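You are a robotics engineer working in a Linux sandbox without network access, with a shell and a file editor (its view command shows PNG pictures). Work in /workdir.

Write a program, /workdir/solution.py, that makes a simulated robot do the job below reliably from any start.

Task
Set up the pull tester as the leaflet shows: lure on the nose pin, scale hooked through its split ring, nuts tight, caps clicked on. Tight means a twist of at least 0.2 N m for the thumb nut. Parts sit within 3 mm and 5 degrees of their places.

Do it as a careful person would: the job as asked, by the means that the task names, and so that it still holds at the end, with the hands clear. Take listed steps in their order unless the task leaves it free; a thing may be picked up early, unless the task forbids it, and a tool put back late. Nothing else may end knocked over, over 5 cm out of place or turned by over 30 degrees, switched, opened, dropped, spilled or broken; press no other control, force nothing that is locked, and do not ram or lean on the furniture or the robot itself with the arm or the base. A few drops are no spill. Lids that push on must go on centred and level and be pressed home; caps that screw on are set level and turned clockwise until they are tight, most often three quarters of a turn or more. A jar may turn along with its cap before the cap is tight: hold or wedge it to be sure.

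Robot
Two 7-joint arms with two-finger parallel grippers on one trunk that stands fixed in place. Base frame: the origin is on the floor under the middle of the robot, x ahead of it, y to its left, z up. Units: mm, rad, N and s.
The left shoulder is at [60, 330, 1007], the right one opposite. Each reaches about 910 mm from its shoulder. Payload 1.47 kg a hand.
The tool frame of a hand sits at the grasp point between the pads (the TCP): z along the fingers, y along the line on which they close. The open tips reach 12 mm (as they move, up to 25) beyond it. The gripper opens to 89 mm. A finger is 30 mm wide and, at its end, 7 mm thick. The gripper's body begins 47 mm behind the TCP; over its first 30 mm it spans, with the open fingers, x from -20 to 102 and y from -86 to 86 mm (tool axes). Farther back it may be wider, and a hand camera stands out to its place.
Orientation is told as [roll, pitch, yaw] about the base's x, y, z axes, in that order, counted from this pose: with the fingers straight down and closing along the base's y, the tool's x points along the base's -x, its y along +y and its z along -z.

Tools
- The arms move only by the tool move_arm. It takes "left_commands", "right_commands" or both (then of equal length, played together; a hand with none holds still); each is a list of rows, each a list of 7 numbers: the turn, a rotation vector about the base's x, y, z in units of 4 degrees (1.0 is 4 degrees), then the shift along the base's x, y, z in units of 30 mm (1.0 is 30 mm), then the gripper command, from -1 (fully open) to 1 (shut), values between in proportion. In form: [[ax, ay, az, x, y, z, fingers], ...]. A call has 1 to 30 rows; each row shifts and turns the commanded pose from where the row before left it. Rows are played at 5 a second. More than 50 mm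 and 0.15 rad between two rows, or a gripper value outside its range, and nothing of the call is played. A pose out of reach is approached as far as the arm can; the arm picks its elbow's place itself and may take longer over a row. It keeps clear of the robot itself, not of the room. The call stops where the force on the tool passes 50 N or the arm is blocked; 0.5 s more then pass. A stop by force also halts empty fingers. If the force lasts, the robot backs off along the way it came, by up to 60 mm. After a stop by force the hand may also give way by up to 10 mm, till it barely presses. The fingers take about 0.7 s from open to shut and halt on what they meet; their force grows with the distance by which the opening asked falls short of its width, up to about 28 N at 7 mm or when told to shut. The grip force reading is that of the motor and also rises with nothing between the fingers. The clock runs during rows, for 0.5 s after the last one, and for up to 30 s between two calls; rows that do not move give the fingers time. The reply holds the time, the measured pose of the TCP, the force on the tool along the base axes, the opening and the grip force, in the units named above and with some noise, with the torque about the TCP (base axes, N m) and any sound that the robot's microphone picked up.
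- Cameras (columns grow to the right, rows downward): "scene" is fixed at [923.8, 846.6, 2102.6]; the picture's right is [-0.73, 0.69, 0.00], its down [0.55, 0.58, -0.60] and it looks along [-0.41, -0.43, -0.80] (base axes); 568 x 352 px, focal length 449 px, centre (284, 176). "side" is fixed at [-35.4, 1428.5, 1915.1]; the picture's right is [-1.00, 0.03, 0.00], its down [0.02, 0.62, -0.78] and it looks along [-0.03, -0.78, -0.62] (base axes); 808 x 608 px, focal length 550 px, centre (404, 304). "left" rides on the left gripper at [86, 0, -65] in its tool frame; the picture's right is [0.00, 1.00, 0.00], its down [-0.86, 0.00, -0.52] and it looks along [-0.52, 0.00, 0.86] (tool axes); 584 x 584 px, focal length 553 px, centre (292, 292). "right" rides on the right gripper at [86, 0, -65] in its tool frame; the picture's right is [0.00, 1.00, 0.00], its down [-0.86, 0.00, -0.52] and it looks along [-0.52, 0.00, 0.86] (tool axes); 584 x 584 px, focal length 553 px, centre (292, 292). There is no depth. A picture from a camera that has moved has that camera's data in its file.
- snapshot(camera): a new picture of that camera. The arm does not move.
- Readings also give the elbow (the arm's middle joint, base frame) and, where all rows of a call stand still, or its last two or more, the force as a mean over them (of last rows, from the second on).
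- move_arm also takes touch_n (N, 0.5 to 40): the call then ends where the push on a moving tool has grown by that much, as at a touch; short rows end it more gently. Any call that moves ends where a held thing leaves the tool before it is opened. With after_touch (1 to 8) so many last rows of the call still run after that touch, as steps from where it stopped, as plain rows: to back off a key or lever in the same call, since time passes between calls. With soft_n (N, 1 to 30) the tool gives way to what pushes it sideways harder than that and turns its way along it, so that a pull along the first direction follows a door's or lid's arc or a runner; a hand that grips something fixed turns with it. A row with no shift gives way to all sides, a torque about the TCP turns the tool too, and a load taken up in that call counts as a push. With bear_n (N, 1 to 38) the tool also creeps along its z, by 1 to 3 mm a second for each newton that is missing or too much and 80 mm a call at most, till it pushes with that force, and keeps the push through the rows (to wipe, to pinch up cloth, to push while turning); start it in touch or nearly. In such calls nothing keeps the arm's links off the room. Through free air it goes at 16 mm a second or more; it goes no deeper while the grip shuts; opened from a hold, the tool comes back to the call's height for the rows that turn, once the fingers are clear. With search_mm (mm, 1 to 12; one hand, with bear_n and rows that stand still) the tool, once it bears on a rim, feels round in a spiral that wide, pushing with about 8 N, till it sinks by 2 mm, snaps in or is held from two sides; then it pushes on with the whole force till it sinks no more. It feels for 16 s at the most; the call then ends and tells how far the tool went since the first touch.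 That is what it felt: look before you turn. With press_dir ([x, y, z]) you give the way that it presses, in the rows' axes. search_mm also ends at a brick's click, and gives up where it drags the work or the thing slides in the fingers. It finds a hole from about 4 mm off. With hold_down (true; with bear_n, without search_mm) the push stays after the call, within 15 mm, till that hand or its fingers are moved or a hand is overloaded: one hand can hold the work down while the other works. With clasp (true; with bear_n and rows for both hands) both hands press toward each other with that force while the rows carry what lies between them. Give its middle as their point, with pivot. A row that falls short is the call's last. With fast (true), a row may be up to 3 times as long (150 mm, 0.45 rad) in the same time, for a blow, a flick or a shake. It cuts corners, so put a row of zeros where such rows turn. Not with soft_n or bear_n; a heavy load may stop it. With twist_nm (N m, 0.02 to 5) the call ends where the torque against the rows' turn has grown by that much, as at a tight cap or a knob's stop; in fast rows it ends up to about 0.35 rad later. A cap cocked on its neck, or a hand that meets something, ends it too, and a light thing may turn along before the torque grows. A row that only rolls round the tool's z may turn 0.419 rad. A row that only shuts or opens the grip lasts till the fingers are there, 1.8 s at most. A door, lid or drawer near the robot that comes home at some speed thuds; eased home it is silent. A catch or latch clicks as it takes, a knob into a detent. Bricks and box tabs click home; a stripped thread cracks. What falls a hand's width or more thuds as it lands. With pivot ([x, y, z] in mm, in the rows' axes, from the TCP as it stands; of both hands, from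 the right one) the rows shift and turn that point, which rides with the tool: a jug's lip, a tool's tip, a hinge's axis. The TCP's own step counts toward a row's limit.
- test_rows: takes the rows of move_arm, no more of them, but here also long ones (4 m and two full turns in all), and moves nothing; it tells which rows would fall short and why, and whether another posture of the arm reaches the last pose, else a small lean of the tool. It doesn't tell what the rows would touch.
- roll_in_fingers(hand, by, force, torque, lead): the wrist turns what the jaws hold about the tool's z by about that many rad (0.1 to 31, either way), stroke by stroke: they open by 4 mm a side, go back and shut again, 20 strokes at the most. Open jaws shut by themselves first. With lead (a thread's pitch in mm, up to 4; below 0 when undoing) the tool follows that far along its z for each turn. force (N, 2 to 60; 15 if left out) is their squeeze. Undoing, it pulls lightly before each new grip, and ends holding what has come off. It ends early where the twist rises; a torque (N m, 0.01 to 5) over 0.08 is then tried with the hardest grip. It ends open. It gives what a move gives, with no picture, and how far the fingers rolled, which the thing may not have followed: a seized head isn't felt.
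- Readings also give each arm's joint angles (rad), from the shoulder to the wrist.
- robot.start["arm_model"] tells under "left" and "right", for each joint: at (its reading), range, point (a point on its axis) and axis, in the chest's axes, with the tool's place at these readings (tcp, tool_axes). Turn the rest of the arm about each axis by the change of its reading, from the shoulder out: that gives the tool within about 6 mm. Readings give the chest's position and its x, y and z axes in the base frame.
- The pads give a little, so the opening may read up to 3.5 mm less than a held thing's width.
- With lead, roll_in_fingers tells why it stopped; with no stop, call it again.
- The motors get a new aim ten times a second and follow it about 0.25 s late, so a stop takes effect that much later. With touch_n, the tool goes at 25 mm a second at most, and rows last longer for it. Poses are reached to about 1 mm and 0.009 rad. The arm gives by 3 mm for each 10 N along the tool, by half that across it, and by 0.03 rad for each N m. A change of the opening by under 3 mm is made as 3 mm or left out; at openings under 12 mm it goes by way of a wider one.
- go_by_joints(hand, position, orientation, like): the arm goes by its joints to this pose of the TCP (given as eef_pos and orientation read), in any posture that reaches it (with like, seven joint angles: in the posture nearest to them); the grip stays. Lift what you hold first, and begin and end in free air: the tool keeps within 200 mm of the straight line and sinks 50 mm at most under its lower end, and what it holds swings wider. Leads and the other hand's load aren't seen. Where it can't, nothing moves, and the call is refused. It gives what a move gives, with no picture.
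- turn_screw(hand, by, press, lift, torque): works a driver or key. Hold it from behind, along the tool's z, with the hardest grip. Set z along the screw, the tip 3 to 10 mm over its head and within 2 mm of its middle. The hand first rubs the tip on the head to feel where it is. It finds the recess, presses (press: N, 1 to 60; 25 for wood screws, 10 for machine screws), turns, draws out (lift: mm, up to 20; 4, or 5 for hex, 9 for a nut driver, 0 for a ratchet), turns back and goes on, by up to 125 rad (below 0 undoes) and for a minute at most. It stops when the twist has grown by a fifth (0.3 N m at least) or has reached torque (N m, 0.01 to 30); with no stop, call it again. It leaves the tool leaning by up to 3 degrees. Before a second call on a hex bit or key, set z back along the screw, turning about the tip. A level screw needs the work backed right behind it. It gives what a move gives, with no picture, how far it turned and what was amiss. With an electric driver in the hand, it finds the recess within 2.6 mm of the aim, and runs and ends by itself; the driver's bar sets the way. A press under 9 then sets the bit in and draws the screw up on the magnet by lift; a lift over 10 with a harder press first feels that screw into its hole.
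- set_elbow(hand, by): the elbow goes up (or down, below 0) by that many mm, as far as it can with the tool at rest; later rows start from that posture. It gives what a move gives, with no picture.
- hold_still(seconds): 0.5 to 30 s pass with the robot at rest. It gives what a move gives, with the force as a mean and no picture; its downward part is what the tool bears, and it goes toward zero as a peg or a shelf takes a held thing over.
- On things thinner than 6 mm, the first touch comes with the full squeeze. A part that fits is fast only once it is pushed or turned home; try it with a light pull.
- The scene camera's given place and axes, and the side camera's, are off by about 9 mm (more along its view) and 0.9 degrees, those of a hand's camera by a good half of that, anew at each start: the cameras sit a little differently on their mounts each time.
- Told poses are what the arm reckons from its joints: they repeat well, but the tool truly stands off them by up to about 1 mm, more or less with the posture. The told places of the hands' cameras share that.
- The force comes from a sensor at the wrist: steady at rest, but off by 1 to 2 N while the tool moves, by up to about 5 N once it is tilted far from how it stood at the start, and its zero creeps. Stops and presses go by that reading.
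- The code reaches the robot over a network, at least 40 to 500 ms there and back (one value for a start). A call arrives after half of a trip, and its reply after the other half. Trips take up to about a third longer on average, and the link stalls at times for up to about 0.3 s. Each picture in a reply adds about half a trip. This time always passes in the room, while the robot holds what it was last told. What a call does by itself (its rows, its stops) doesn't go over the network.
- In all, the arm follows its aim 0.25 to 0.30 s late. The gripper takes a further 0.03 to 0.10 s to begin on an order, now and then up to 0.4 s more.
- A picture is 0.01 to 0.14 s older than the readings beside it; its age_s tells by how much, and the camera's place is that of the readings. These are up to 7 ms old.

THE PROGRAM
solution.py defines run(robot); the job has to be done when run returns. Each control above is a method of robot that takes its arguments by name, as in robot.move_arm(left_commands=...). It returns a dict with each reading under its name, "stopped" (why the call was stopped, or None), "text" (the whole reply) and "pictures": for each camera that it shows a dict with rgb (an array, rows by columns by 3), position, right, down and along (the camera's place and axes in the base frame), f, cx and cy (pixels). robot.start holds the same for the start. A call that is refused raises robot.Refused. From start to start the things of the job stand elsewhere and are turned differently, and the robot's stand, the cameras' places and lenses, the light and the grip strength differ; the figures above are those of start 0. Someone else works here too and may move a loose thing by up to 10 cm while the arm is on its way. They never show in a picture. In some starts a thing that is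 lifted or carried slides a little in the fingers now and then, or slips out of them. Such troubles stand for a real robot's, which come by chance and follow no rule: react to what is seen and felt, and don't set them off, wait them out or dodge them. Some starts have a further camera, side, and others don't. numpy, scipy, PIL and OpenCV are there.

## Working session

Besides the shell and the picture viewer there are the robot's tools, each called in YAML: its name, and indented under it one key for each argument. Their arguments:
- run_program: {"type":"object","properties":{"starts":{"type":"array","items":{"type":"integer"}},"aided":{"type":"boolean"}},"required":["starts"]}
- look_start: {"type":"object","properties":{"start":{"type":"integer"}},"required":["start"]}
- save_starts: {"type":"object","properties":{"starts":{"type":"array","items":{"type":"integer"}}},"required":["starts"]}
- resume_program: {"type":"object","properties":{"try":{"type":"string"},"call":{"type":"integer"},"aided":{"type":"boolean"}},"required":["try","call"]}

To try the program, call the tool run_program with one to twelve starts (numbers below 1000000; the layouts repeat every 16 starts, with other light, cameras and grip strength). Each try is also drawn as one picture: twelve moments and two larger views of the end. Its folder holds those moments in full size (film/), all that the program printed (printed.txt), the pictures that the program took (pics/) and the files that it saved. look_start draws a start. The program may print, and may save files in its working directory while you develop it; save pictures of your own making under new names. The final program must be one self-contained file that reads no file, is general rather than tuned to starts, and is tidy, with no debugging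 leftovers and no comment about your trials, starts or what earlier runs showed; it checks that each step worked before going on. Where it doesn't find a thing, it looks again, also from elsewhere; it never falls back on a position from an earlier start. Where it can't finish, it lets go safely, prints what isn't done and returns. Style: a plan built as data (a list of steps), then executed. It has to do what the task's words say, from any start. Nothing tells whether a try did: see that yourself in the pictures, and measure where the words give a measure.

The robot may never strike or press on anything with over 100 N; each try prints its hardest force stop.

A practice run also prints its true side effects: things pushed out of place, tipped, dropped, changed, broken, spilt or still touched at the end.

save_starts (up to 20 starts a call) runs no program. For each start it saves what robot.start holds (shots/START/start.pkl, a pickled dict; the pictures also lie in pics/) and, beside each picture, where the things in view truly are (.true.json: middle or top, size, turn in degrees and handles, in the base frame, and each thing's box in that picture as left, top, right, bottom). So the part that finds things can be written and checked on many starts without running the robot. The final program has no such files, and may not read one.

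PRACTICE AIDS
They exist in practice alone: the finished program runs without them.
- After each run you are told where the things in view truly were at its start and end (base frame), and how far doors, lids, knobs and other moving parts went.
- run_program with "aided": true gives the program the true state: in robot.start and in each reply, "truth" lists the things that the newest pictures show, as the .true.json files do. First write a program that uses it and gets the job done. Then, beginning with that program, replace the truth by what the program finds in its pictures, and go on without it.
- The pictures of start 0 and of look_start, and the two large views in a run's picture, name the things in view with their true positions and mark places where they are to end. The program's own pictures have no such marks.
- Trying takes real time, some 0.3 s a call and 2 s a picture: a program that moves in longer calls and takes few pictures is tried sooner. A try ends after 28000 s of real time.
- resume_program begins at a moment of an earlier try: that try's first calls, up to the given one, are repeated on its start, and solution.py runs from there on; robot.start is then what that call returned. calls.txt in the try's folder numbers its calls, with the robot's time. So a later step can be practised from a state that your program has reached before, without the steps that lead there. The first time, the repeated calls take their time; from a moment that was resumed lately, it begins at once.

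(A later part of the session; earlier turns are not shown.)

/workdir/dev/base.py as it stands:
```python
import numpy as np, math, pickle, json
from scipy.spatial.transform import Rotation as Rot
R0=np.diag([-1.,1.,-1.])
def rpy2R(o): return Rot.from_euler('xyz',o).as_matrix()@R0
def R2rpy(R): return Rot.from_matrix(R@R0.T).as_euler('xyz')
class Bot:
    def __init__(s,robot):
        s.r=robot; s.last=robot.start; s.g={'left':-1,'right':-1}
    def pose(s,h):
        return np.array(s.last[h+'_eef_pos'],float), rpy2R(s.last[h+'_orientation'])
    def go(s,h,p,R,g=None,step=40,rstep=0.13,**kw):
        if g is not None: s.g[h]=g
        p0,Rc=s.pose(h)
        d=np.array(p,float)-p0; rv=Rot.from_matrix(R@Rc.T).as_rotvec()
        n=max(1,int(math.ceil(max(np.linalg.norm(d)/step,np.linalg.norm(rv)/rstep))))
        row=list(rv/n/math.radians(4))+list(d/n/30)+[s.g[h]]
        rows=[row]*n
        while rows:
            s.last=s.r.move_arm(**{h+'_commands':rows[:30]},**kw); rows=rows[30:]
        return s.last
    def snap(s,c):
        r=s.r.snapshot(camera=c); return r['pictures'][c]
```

run_program:
  starts: [1]
  aided: true

```text
start 1: the program ran to its end; ended at 13 s after 6 calls; force stops 0; side effects: none; picture: runs/003_start1/film.png
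truly, at the start (base frame, mm): lure cradle middle [755.0, 325.0, 758.0], turned -90.0 degrees; striped pike lure middle [551.0, 337.0, 753.0], turned 31.0 degrees; clamp bridge middle [667.0, 370.0, 760.0], turned 160.0 degrees; pull lever middle [652.0, -332.0, 771.0], turned 33.0 degrees; brass spring scale middle [655.0, -207.0, 758.0], turned -177.0 degrees; grooved guard post middle [625.0, 40.0, 780.0], turned -90.0 degrees; grooved guard post middle [536.0, -252.0, 770.0], turned -6.0 degrees; amber guard middle [620.0, -105.0, 781.0], turned -90.0 degrees; thumb nut middle [734.0, 404.0, 747.0], turned -158.0 degrees; thumb nut middle [546.0, 6.0, 747.0], turned 129.0 degrees; pivot cap middle [856.0, -270.0, 748.0], turned -10.0 degrees; peg cap middle [524.0, -147.0, 748.0], turned 60.0 degrees; tester board middle [695.0, 20.0, 751.0], turned -90.0 degrees; pull tester bed middle [755.0, 43.0, 782.0], turned -90.0 degrees
truly, at the end (base frame, mm): lure cradle middle [755.0, 325.0, 758.0], turned -90.0 degrees; striped pike lure middle [551.0, 337.0, 753.0], turned 31.0 degrees; clamp bridge middle [667.0, 370.0, 760.0], turned 160.0 degrees; pull lever middle [652.0, -332.0, 771.0], turned 33.0 degrees; brass spring scale middle [655.0, -207.0, 758.0], turned -177.0 degrees; grooved guard post middle [625.0, 40.0, 780.0], turned -90.0 degrees; grooved guard post middle [536.0, -252.0, 770.0], turned -6.0 degrees; amber guard middle [620.0, -105.0, 781.0], turned -90.0 degrees; thumb nut middle [734.0, 404.0, 747.0], turned -158.0 degrees; thumb nut middle [546.0, 6.0, 747.0], turned 129.0 degrees; pivot cap middle [856.0, -270.0, 748.0], turned -10.0 degrees; peg cap middle [524.0, -147.0, 748.0], turned 60.0 degrees; pull tester leaflet middle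 [941.0, 0.0, 873.0], turned -87.0 degrees; pull tester bed middle [755.0, 43.0, 782.0], turned -90.0 degrees; tester board middle [695.0, 20.0, 751.0], turned -90.0 degrees
[]
time: 7.9
left_eef_pos: [720.0, -68.2, 949.2]
left_orientation: [0.004, -0.454, 0.0]
left_contact_force: [0.2, -0.6, 0.7]
left_ft_torque: [0.07, 0.04, 0.05]
left_gripper_width: 88.8
left_finger_force: 0.1
left_joint angles: [0.675, 0.881, -0.136, 0.939, -0.185, 0.958, -2.454]
left_elbow: [267.1, 174.0, 1153.1]
right_eef_pos: [449.8, -350.2, 1049.9]
right_orientation: [0.0, 0.0, 0.002]
right_contact_force: [0.1, 0.0, 0.1]
right_ft_torque: [0.0, 0.01, 0.0]
right_gripper_width: 88.8
right_finger_force: 0.1
right_joint angles: [1.285, -0.705, -0.981, 2.073, -0.569, 1.518, -2.674]
right_elbow: [54.9, -503.0, 1249.0]
left joints allow a turn about the tool's z of: [0.698, -5.934]
chest position: [-0.1, 0.0, 1007.0]
chest axes: [[1.0, -0.0001, 0.0], [0.0001, 1.0, 0.0], [0.0, 0.0, 1.0]]
[]
time: 10.7
left_eef_pos: [760.0, 108.6, 1020.0]
left_orientation: [-0.007, -0.45, 0.0]
left_contact_force: [0.4, -0.5, 0.7]
left_ft_torque: [0.06, 0.09, 0.04]
left_gripper_width: 88.8
left_finger_force: 0.1
left_joint angles: [0.429, 0.618, -0.133, 1.192, -0.079, 0.909, -2.77]
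left_elbow: [255.8, 248.1, 1216.0]
right_eef_pos: [449.8, -350.2, 1049.9]
right_orientation: [0.0, 0.0, 0.002]
right_contact_force: [0.0, 0.0, 0.1]
right_ft_torque: [0.01, 0.01, 0.0]
right_gripper_width: 88.8
right_finger_force: 0.1
right_joint angles: [1.285, -0.705, -0.981, 2.073, -0.569, 1.518, -2.674]
right_elbow: [54.9, -503.0, 1249.0]
left joints allow a turn about the tool's z of: [0.349, -6.283]
chest position: [-0.1, 0.0, 1007.0]
chest axes: [[1.0, 0.0, 0.0], [0.0, 1.0, 0.0], [0.0, 0.0, 1.0]]
[]
time: 13.3
left_eef_pos: [759.6, -12.5, 1020.1]
left_orientation: [-0.007, -0.449, 0.002]
left_contact_force: [0.2, -0.7, 0.5]
left_ft_torque: [0.09, 0.05, 0.04]
left_gripper_width: 88.8
left_finger_force: 0.1
left_joint angles: [0.532, 1.15, -0.133, 0.25, -0.086, 1.344, -2.637]
left_elbow: [311.9, 189.0, 1079.0]
left hand out of reach, approached as far as the arm can: row 4 (row 4: the arm is stretched; short by 20.0 mm and 0.0 rad)
right_eef_pos: [449.8, -350.2, 1050.0]
right_orientation: [0.0, 0.0, 0.002]
right_contact_force: [-0.2, 0.0, -0.1]
right_ft_torque: [0.01, -0.01, 0.0]
right_gripper_width: 88.8
right_finger_force: 0.0
right_joint angles: [1.285, -0.705, -0.981, 2.073, -0.569, 1.518, -2.674]
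right_elbow: [54.9, -503.0, 1249.0]
left joints allow a turn about the tool's z of: [0.349, -5.76]
chest position: [-0.1, 0.0, 1007.0]
chest axes: [[1.0, 0.0, 0.0], [0.0, 1.0, 0.0], [0.0, 0.0, 1.0]]
[]
```

```bash
cd /workdir; cat dev/base.py > solution.py; cat >> solution.py <<'E'
def run(robot):
    b=Bot(robot)
    r=b.go('right',[450,-350,1050],rpy2R([0,0,0]))
    for p,o in [([620,20,1030],[0,-0.3,0]),([740,110,950],[0,-0.35,0]),([740,0,950],[0,-0.35,0]),([740,-90,950],[0,-0.35,0]),([790,100,1000],[0,-0.35,0]),([780,0,1000],[0,-0.35,0])]:
        r=b.go('left',p,rpy2R(o))
        print(r['left_eef_pos'],r['stopped'])
        b.snap('left')
    b.go('left',[500,300,1050],rpy2R([0,0,0]))
    b.go('right',[740,-90,1000],rpy2R([0,-0.35,0]))
    b.snap('right')
    r=b.go('right',[790,-90,1000],rpy2R([0,-0.35,0]))
    b.snap('right')
    print(r['truth'])
E
```

```text
(no output)
```

run_program:
  starts: [1]
  aided: true

```text
start 1: the program ran to its end; ended at 27 s after 18 calls; force stops 0; side effects: none; picture: runs/004_start1/film.png
truly, at the start (base frame, mm): lure cradle middle [755.0, 325.0, 758.0], turned -90.0 degrees; striped pike lure middle [551.0, 337.0, 753.0], turned 31.0 degrees; clamp bridge middle [667.0, 370.0, 760.0], turned 160.0 degrees; pull lever middle [652.0, -332.0, 771.0], turned 33.0 degrees; brass spring scale middle [655.0, -207.0, 758.0], turned -177.0 degrees; grooved guard post middle [625.0, 40.0, 780.0], turned -90.0 degrees; grooved guard post middle [536.0, -252.0, 770.0], turned -6.0 degrees; amber guard middle [620.0, -105.0, 781.0], turned -90.0 degrees; thumb nut middle [734.0, 404.0, 747.0], turned -158.0 degrees; thumb nut middle [546.0, 6.0, 747.0], turned 129.0 degrees; pivot cap middle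 [856.0, -270.0, 748.0], turned -10.0 degrees; peg cap middle [524.0, -147.0, 748.0], turned 60.0 degrees; tester board middle [695.0, 20.0, 751.0], turned -90.0 degrees; pull tester bed middle [755.0, 43.0, 782.0], turned -90.0 degrees
truly, at the end (base frame, mm): lure cradle middle [755.0, 325.0, 758.0], turned -90.0 degrees; striped pike lure middle [551.0, 337.0, 753.0], turned 31.0 degrees; clamp bridge middle [667.0, 370.0, 760.0], turned 160.0 degrees; pull lever middle [652.0, -332.0, 771.0], turned 33.0 degrees; brass spring scale middle [655.0, -207.0, 758.0], turned -177.0 degrees; grooved guard post middle [625.0, 40.0, 780.0], turned -90.0 degrees; grooved guard post middle [536.0, -252.0, 770.0], turned -6.0 degrees; amber guard middle [620.0, -105.0, 781.0], turned -90.0 degrees; thumb nut middle [734.0, 404.0, 747.0], turned -158.0 degrees; thumb nut middle [546.0, 6.0, 747.0], turned 129.0 degrees; pull tester leaflet middle [941.0, 0.0, 873.0], turned -87.0 degrees; pull tester bed middle [755.0, 43.0, 782.0], turned -90.0 degrees; tester board middle [695.0, 20.0, 751.0], turned -90.0 degrees
[621.0, 19.6, 1030.8] None
[739.2, 110.5, 949.1] None
[741.2, 0.8, 950.6] None
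[738.8, -46.3, 949.7] None
[789.8, 99.4, 998.7] None
[787.2, 78.8, 999.6] None
[{'name': 'lure cradle', 'centre': [755.0, 325.0, 758.0], 'size': [56.0, 88.0, 17.0], 'yaw': -90.0, 'tilt': 0, 'foot_top_z': [750.0, 767.0]}, {'name': 'striped pike lure', 'centre': [551.0, 337.0, 753.0], 'size': [127.0, 28.0, 18.0], 'yaw': 31.0, 'tilt': 14, 'foot_top_z': [734.0, 772.0]}, {'name': 'clamp bridge', 'centre': [667.0, 370.0, 760.0], 'size': [22.0, 86.0, 27.0], 'yaw': 160.0, 'tilt': 9, 'foot_top_z': [740.0, 780.0]}, {'name': 'pull lever', 'centre': [652.0, -332.0, 771.0], 'size': [22.0, 137.0, 42.0], 'yaw': 33.0, 'tilt': 9, 'foot_top_z': [740.0, 802.0]}, {'name': 'brass spring scale', 'centre': [655.0, -207.0, 758.0], 'size': [189.0, 28.0, 27.0], 'yaw': -177.0, 'tilt': 3, 'foot_top_z': [740.0, 776.0]}, {'name': 'grooved guard post', 'centre': [625.0, 40.0, 780.0], 'size': [16.0, 16.0, 60.0], 'yaw': -90.0, 'tilt': 0, 'foot_top_z': [750.0, 810.0]}, {'name': 'grooved guard post', 'centre': [536.0, -252.0, 770.0], 'size': [16.0, 16.0, 60.0], 'yaw': -6.0, 'tilt': 0, 'foot_top_z': [740.0, 800.0]}, {'name': 'amber guard', 'centre': [620.0, -105.0, 781.0], 'size': [69.0, 4.0, 62.0], 'yaw': -90.0, 'tilt': 0, 'foot_top_z': [750.0, 812.0]}, {'name': 'thumb nut', 'centre': [734.0, 404.0, 747.0], 'size': [26.0, 25.0, 14.0], 'yaw': -158.0, 'tilt': 0, 'foot_top_z': [740.0, 754.0]}, {'name': 'thumb nut', 'centre': [546.0, 6.0, 747.0], 'size': [26.0, 25.0, 14.0], 'yaw': 129.0, 'tilt': 0, 'foot_top_z': [740.0, 754.0]}, {'name': 'pivot cap', 'centre': [856.0, -270.0, 748.0], 'size': [19.0, 19.0, 16.0], 'yaw': -10.0, 'tilt': 0, 'foot_top_z': [740.0, 756.0]}, {'name': 'pull tester leaflet', 'centre': [941.0, 0.0, 873.0], 'size': [420.0, 193.0, 265.0], 'yaw': -87.0, 'tilt': 0, 'foot_top_z': [740.0, 1005.0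]}, {'name': 'pull tester bed', 'centre': [755.0, 43.0, 782.0], 'size': [360.0, 100.0, 64.0], 'yaw': -90.0, 'tilt': 0, 'foot_top_z': [750.0, 814.0]}, {'name': 'tester board', 'centre': [695.0, 20.0, 751.0], 'size': [700.0, 240.0, 22.0], 'yaw': -90.0, 'tilt': 0, 'foot_top_z': [740.0, 762.0]}]
```

```bash
cd /workdir; ls -R runs/004_start1; cat runs/004_start1/calls.txt; python3 - <<'E'
import cv2,glob
for f in sorted(glob.glob('runs/004_start1/pics/*.png')):
    im=cv2.imread(f); print(f,im.shape)
    cv2.imwrite('pics/L_'+f.split('/')[-1],cv2.resize(cv2.rotate(im,cv2.ROTATE_180),None,fx=2,fy=2,interpolation=cv2.INTER_CUBIC))
E
```

```text
runs/004_start1:
calls.txt
film
film.png
pics
printed.txt
solution.py

runs/004_start1/film:
00_0s.png
01_0s.png
02_7s.png
03_7s.png
04_13s.png
05_13s.png
06_21s.png
07_21s.png
08_27s.png
09_27s.png
10_27s.png
11_27s.png

runs/004_start1/pics:
000_left.json
000_left.png
000_right.json
000_right.png
000_scene.json
000_scene.png
000_side.json
000_side.png
003_left.json
003_left.png
006_left.json
006_left.png
008_left.json
008_left.png
011_left.json
011_left.png
013_left.json
013_left.png
015_left.json
015_left.png
019_right.json
019_right.png
022_right.json
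022_right.png
1 2.4 s move_arm
2 4.6 s move_arm
3 5.0 s snapshot
4 7.5 s move_arm
5 7.9 s snapshot
6 10.5 s move_arm
7 10.8 s snapshot
8 13.3 s move_arm
9 13.7 s snapshot
10 15.8 s move_arm
11 16.2 s snapshot
12 17.6 s move_arm
13 18.0 s snapshot
14 21.3 s move_arm
15 24.2 s move_arm
16 24.6 s snapshot
17 26.7 s move_arm
18 27.1 s snapshot
runs/004_start1/pics/000_left.png (584, 584, 3)
runs/004_start1/pics/000_right.png (584, 584, 3)
runs/004_start1/pics/000_scene.png (352, 568, 3)
runs/004_start1/pics/000_side.png (608, 808, 3)
runs/004_start1/pics/003_left.png (584, 584, 3)
runs/004_start1/pics/006_left.png (584, 584, 3)
runs/004_start1/pics/008_left.png (584, 584, 3)
runs/004_start1/pics/011_left.png (584, 584, 3)
runs/004_start1/pics/013_left.png (584, 584, 3)
runs/004_start1/pics/015_left.png (584, 584, 3)
runs/004_start1/pics/019_right.png (584, 584, 3)
runs/004_start1/pics/022_right.png (584, 584, 3)
```

View /workdir/pics/L_003_left.png

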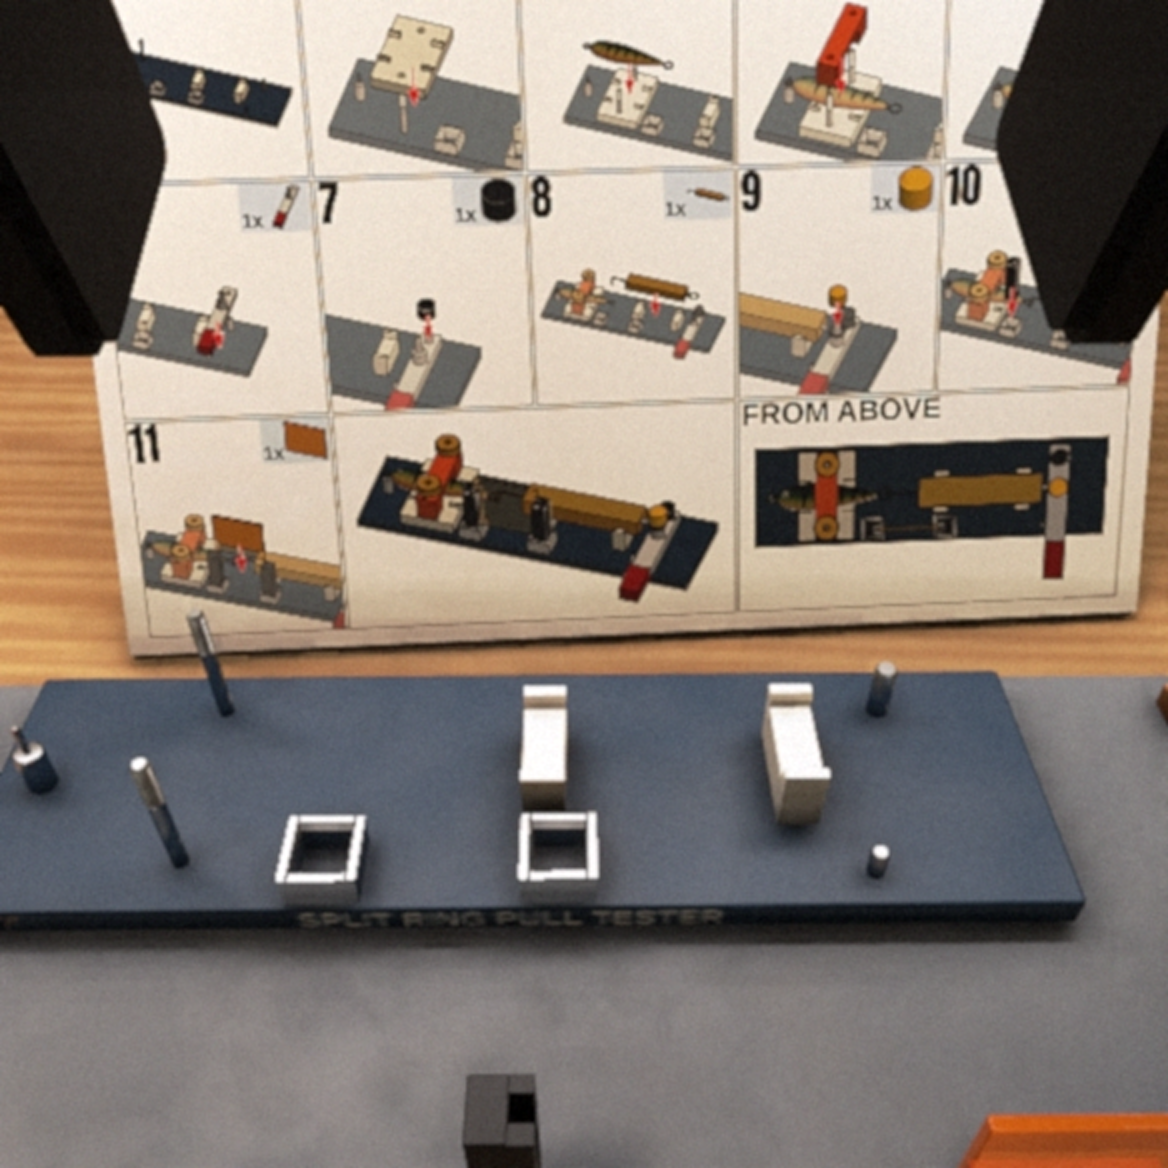

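View /workdir/pics/L_008_left.png

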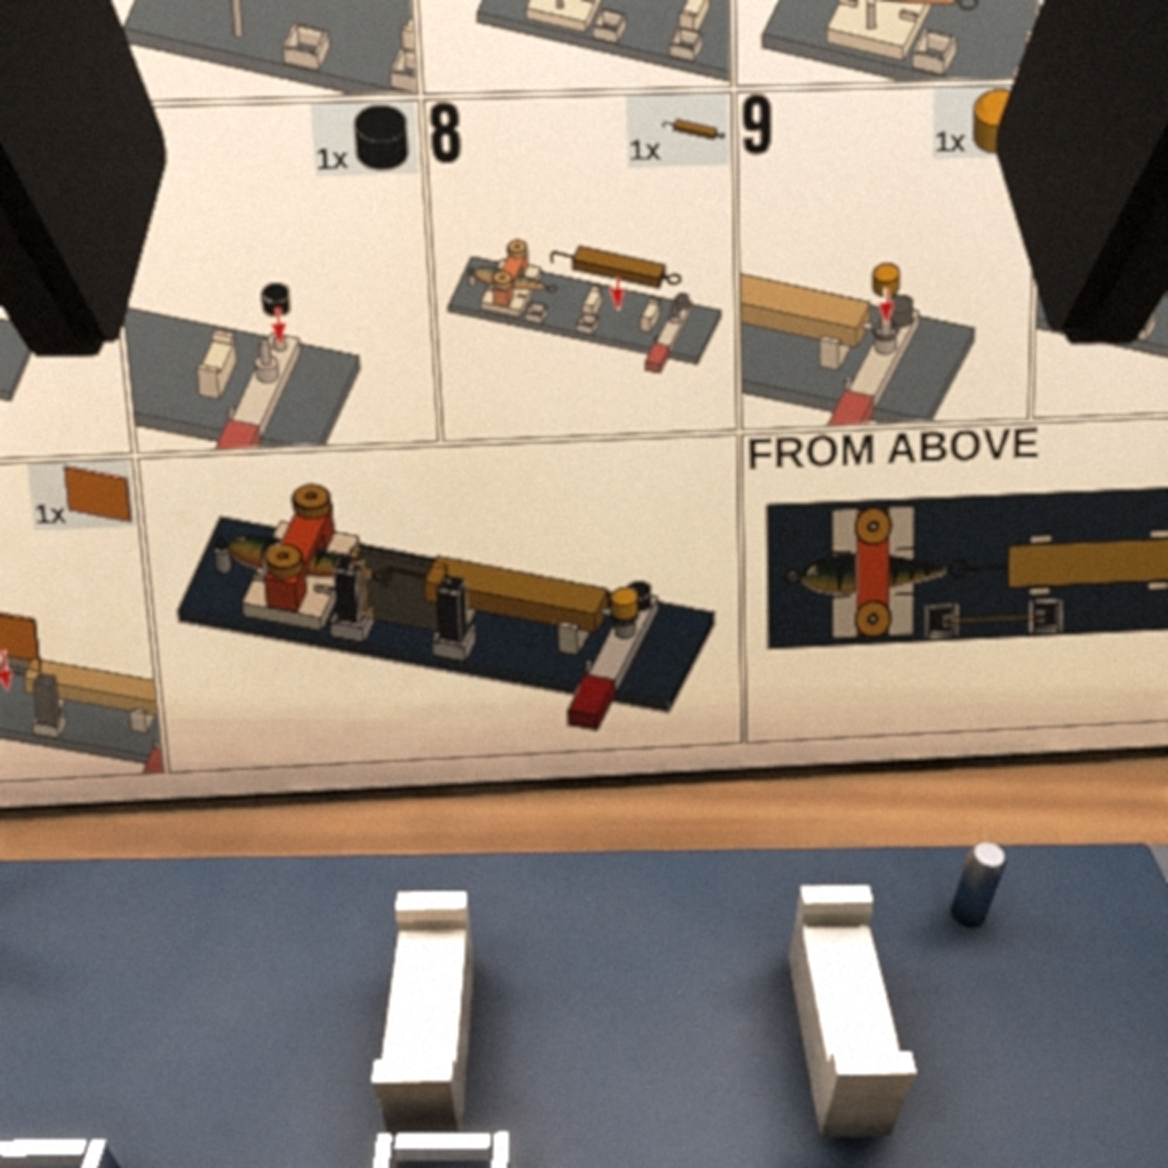

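View /workdir/pics/L_013_left.png

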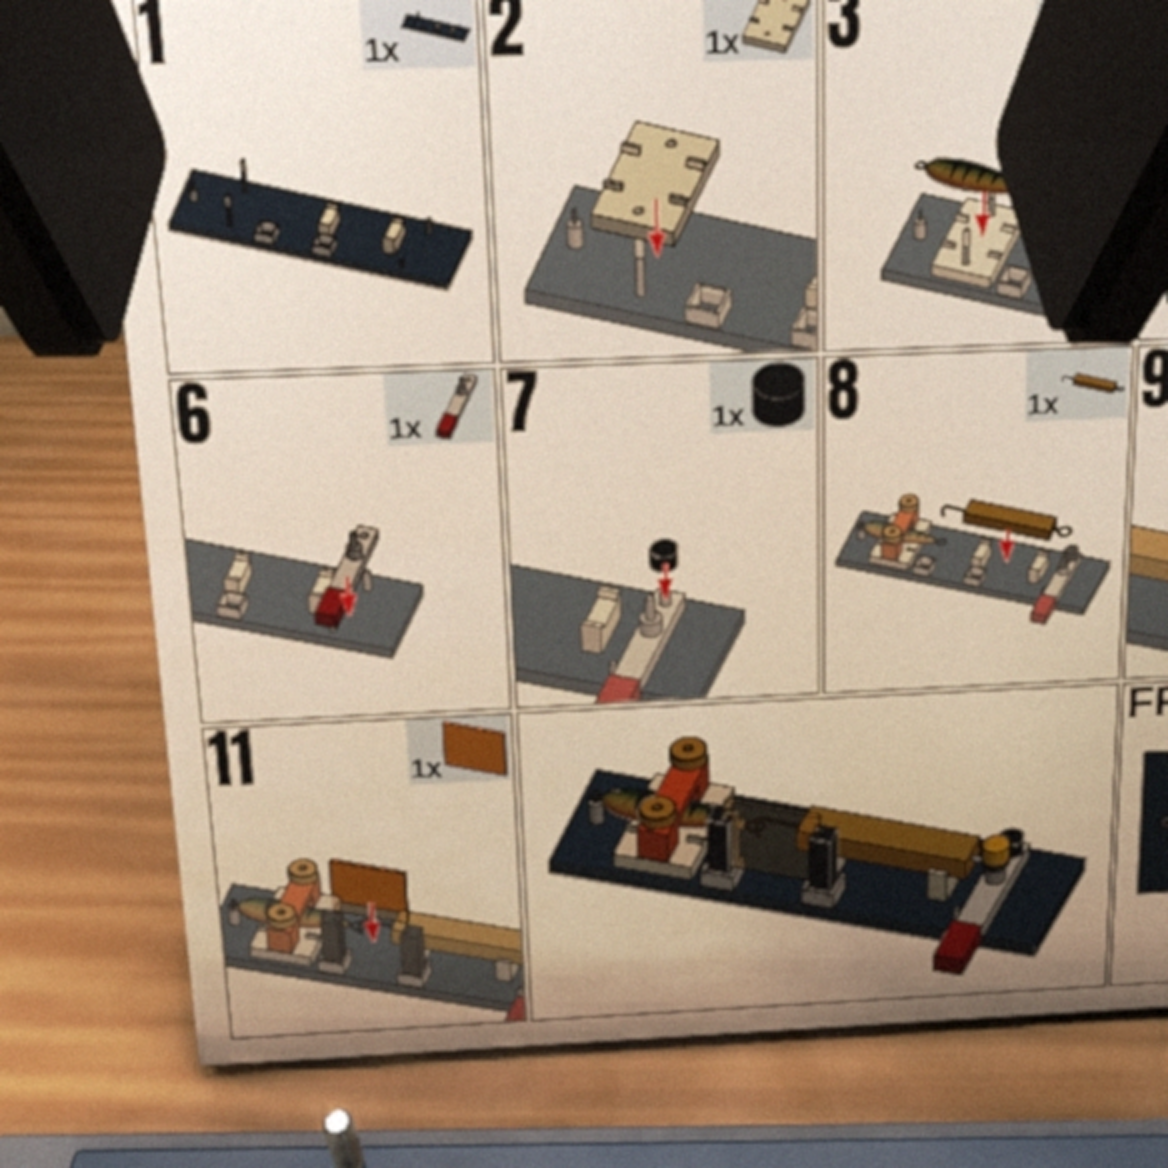

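View /workdir/pics/L_022_right.png

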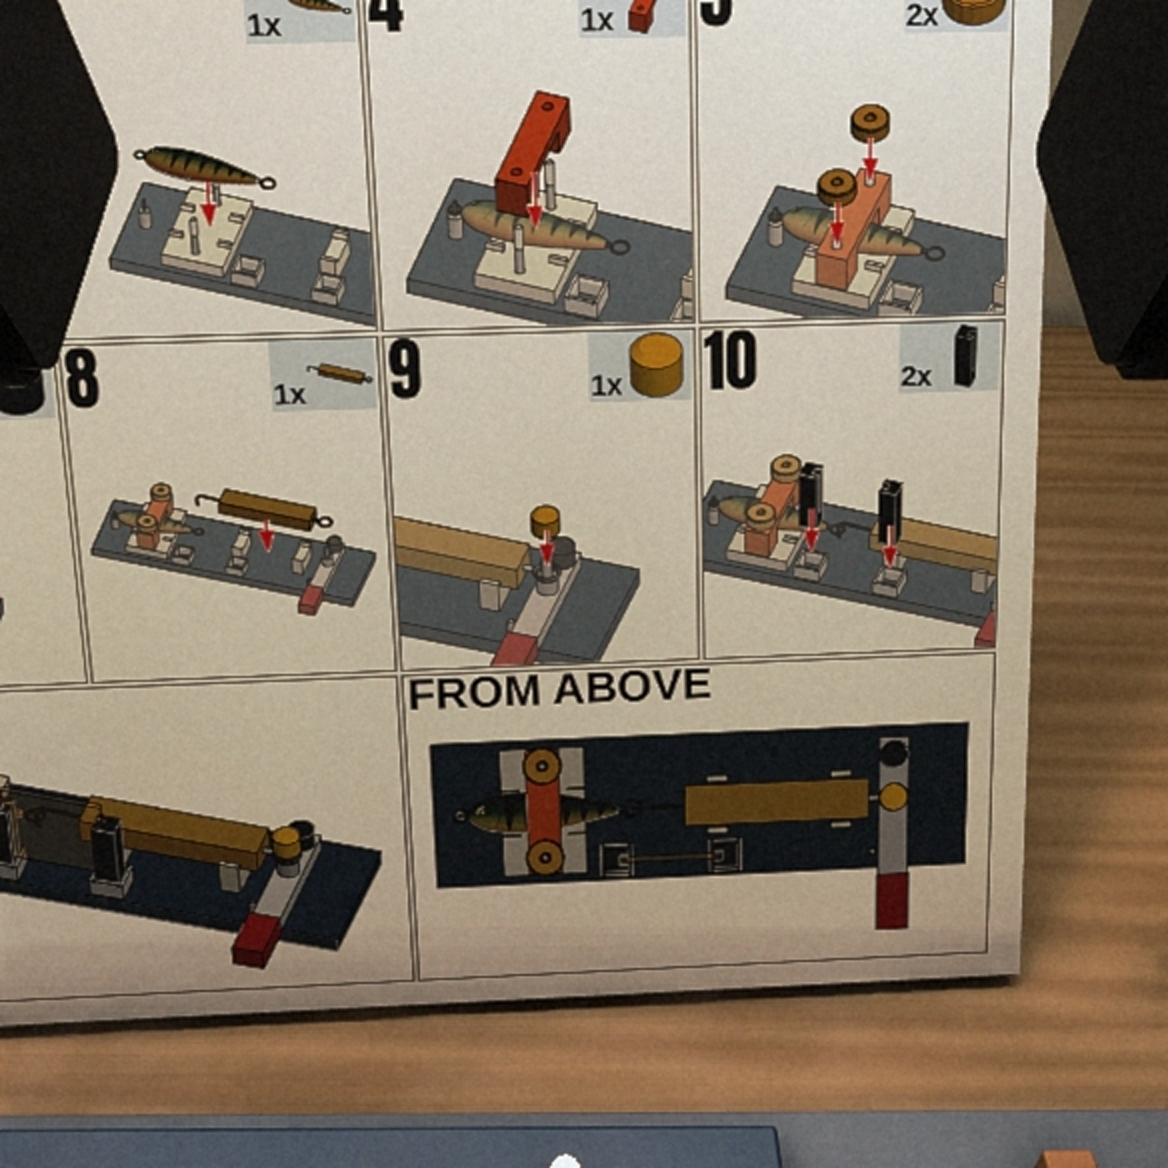

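```bash
cd /workdir; cat > dev/mont.py <<'E'
import cv2,sys,numpy as np
def mont(ims,cols,size=None):
    ims=[cv2.resize(i,size,interpolation=cv2.INTER_AREA if size[0]<i.shape[1] else cv2.INTER_CUBIC) if size else i for i in ims]
    while len(ims)%cols: ims.append(np.zeros_like(ims[0]))
    return np.vstack([np.hstack(ims[i:i+cols]) for i in range(0,len(ims),cols)])
if __name__=='__main__':
    out,cols,sz=sys.argv[1],int(sys.argv[2]),int(sys.argv[3])
    ims=[]
    for f in sys.argv[4:]:
        im=cv2.imread(f)
        if im.shape[0]==im.shape[1]: im=cv2.rotate(im,cv2.ROTATE_180)
        im=cv2.resize(im,(sz,sz*im.shape[0]//im.shape[1]),interpolation=cv2.INTER_AREA if sz<im.shape[1] else cv2.INTER_CUBIC)
        cv2.putText(im,'/'.join(f.split('/')[-3::2]),(3,12),0,0.4,(0,255,0),1); ims.append(im)
    cv2.imwrite(out,mont(ims,cols,ims[0].shape[1::-1]))
E
python3 dev/mont.py pics/m.png 4 380 $(for s in $(seq 0 15); do echo shots/$s/pics/000_left.png; done)
python3 dev/mont.py pics/m2.png 4 380 $(for s in $(seq 0 15); do echo shots/$s/pics/000_right.png; done)
```

```text
(no output)
```

View /workdir/pics/m.png

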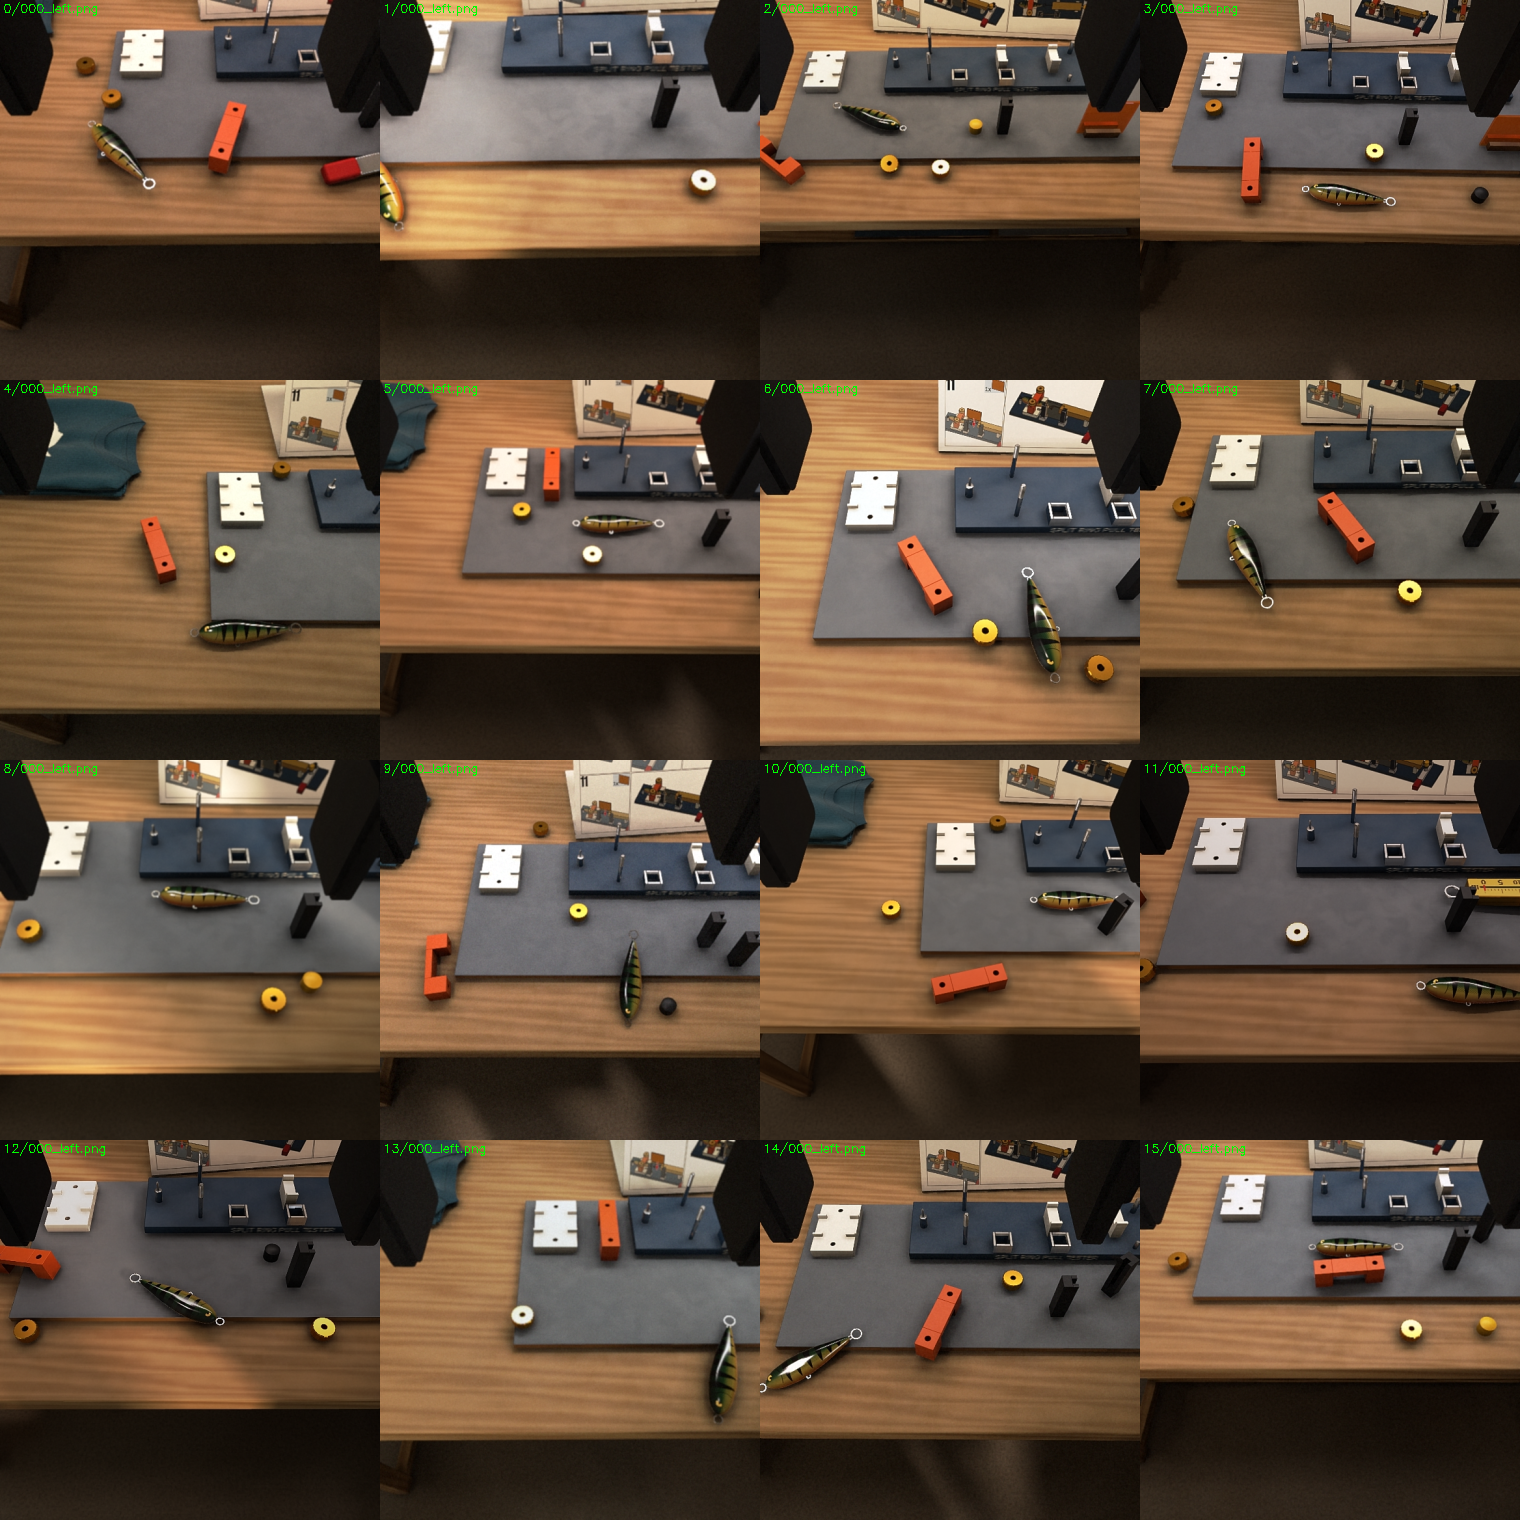

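View /workdir/pics/m2.png

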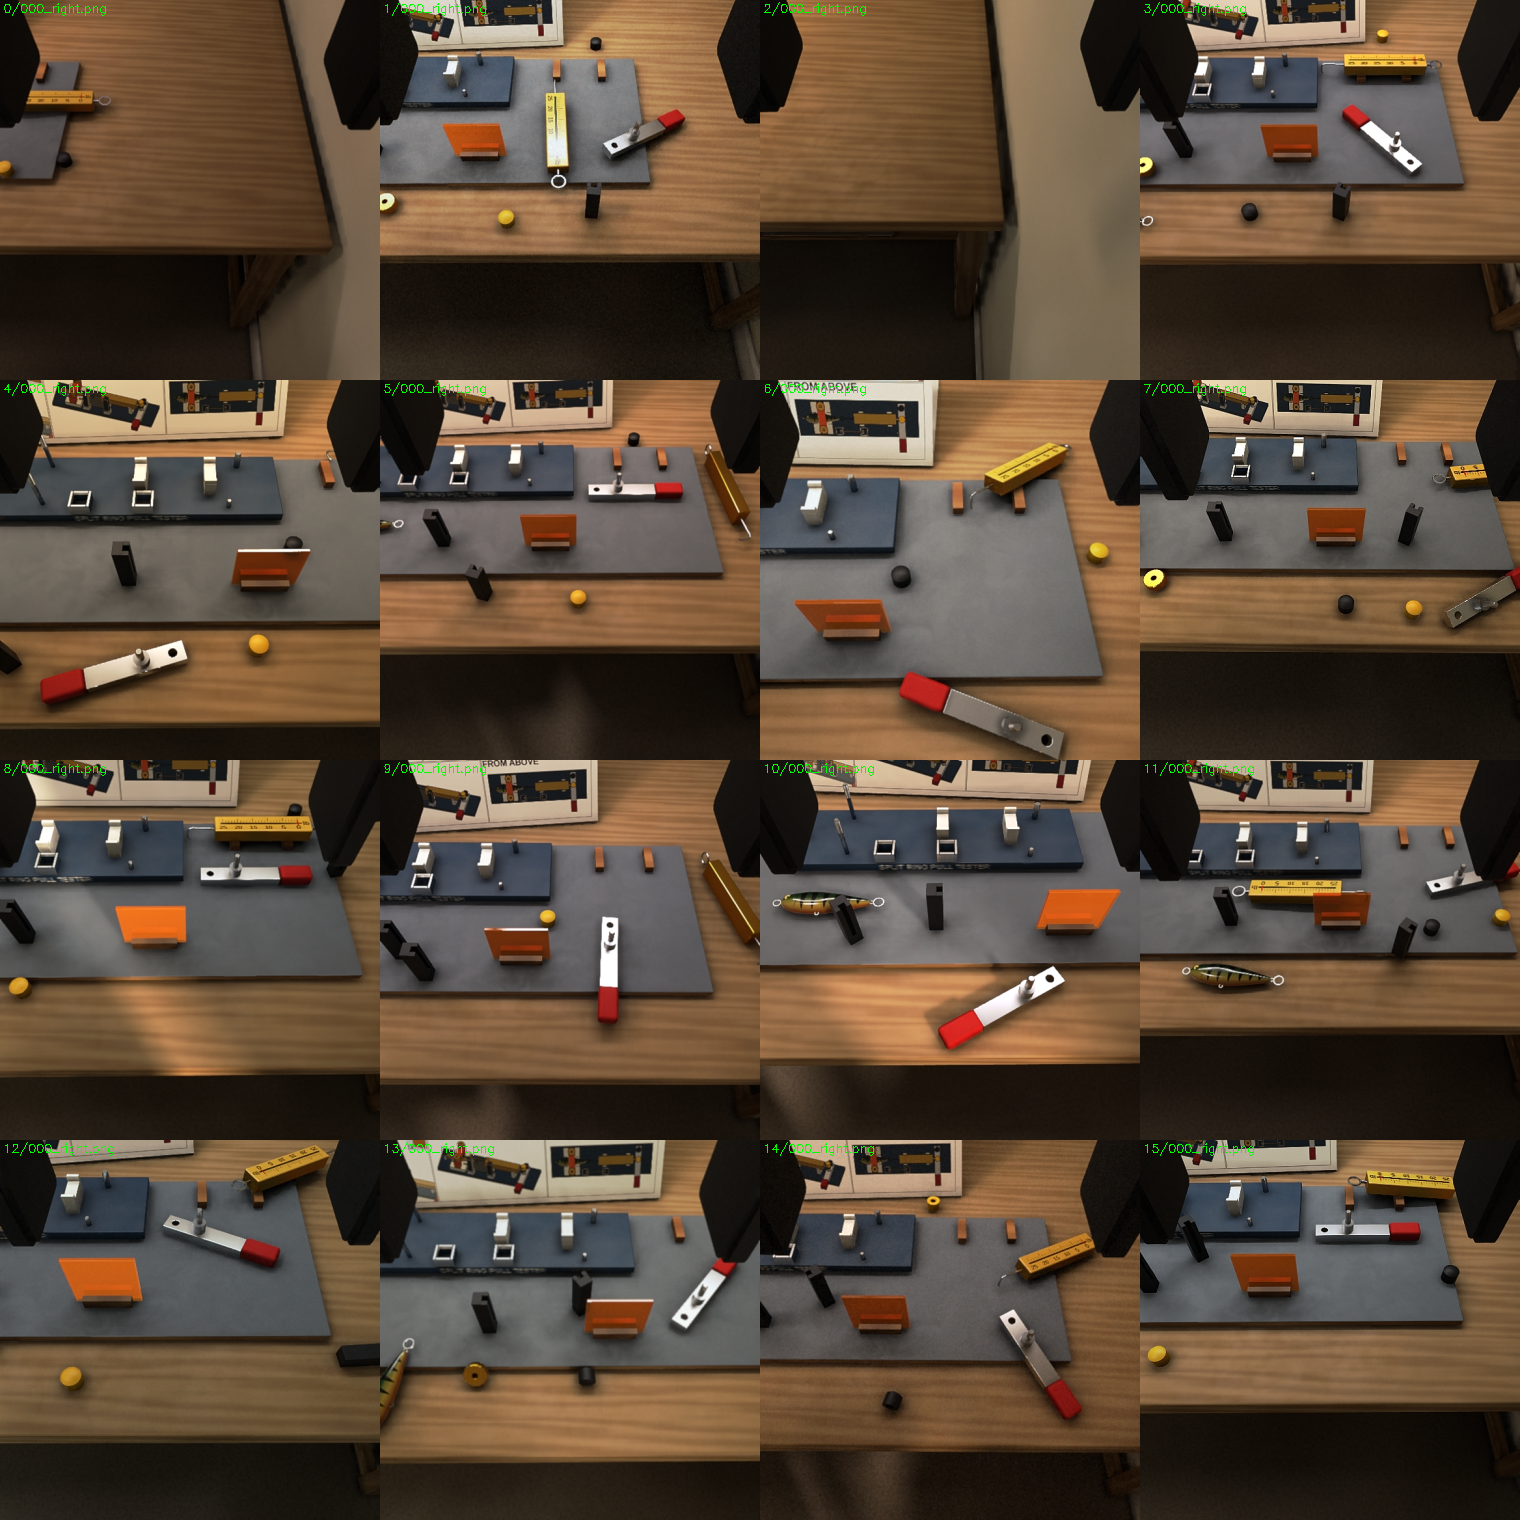

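```bash
cd /workdir; cat > dev/k0.py <<'E'
import pickle,numpy as np
from scipy.spatial.transform import Rotation as Rot
np.set_printoptions(precision=3,suppress=True,linewidth=150)
for s in (0,1,7):
  d=pickle.load(open(f'shots/{s}/start.pkl','rb'))
  for h in ('left','right'):
    m=d['arm_model'][h]
    P=np.array(m['point']+[m['tcp']]);A=np.array(m['axis']+m['tool_axes'])
    for i in range(7):
        R=Rot.from_rotvec(-m['at'][i]*A[i]/np.linalg.norm(A[i])).as_matrix()
        P[i+1:]=(P[i+1:]-P[i])@R.T+P[i]; A[i+1:]=A[i+1:]@R.T
    print(s,h);print(np.hstack([P,A[:8]]),A[8:])
print(m['range'])
E
python3 dev/k0.py
```

```text
0 left
[[ 60.    330.      0.      0.      0.     -1.   ]
 [ 60.    330.      0.      0.      1.      0.   ]
 [ 60.006 330.037 292.96   -0.     -0.     -1.   ]
 [112.523 329.973 293.025   0.      1.      0.   ]
 [ 35.053 329.97  635.47   -0.      0.     -1.   ]
 [ 35.053 329.97  635.47    0.      1.     -0.   ]
 [-40.945 329.94  732.525  -0.     -0.     -1.   ]
 [-40.909 329.926 882.325  -1.     -0.      0.   ]] [[ 0. -1.  0.]
 [ 0.  0.  1.]]
0 right
[[  60.    -330.       0.       0.       0.       1.   ]
 [  60.    -330.       0.       0.       1.       0.   ]
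 [  60.039 -329.941  293.021    0.       0.       1.   ]
 [ 112.545 -329.981  292.987    0.       1.       0.   ]
 [  35.119 -329.988  635.458    0.      -0.       1.   ]
 [  35.119 -329.988  635.458    0.       1.       0.   ]
 [ -40.882 -330.063  732.478    0.      -0.       1.   ]
 [ -40.787 -330.164  882.278   -1.       0.       0.   ]] [[-0. -1. -0.]
 [ 0. -0.  1.]]
1 left
[[ 60.    330.      0.      0.      0.     -1.   ]
 [ 60.    330.      0.     -0.      1.      0.   ]
 [ 60.06  330.011 292.996  -0.     -0.     -1.   ]
 [112.514 330.05  292.957   0.      1.      0.   ]
 [ 34.985 329.983 635.421  -0.     -0.     -1.   ]
 [ 34.985 329.983 635.421   0.      1.      0.   ]
 [-41.013 330.032 732.501  -0.      0.     -1.   ]
 [-41.055 330.062 882.301  -1.      0.      0.   ]] [[-0. -1. -0.]
 [ 0. -0.  1.]]
1 right
[[  60.    -330.       0.       0.       0.       1.   ]
 [  60.    -330.       0.       0.       1.       0.   ]
 [  59.999 -330.04   293.035    0.      -0.       1.   ]
 [ 112.533 -329.994  293.025    0.       1.       0.   ]
 [  35.126 -329.998  635.516    0.      -0.       1.   ]
 [  35.126 -329.998  635.516    0.       1.       0.   ]
 [ -40.841 -330.07   732.452    0.      -0.       1.   ]
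 [ -40.83  -330.077  882.252   -1.       0.       0.   ]] [[-0. -1. -0.]
 [ 0. -0.  1.]]
7 left
[[ 60.    330.      0.      0.      0.     -1.   ]
 [ 60.    330.      0.      0.      1.      0.   ]
 [ 59.955 330.003 292.98   -0.      0.     -1.   ]
 [112.534 329.978 293.031   0.      1.      0.   ]
 [ 35.116 329.969 635.53   -0.      0.     -1.   ]
 [ 35.116 329.969 635.53   -0.      1.      0.   ]
 [-40.912 329.949 732.588  -0.     -0.     -1.   ]
 [-40.954 329.94  882.389  -1.      0.      0.   ]] [[-0. -1.  0.]
 [ 0.  0.  1.]]
7 right
[[  60.    -330.       0.       0.       0.       1.   ]
 [  60.    -330.       0.       0.       1.       0.   ]
 [  59.998 -330.021  292.977    0.      -0.       1.   ]
 [ 112.49  -329.943  292.967   -0.       1.       0.   ]
 [  35.017 -330.055  635.494    0.      -0.       1.   ]
 [  35.017 -330.055  635.494    0.       1.       0.   ]
 [ -40.982 -330.063  732.439    0.      -0.       1.   ]
 [ -41.036 -330.058  882.239   -1.       0.       0.   ]] [[-0. -1. -0.]
 [ 0. -0.  1.]]
[[-3.05433, 3.05433], [-2.02458, 2.05949], [-3.05433, 3.05433], [-0.05236, 3.15905], [-3.05433, 3.05433], [-1.65806, 3.10669], [-3.05433, 3.05433]]
```

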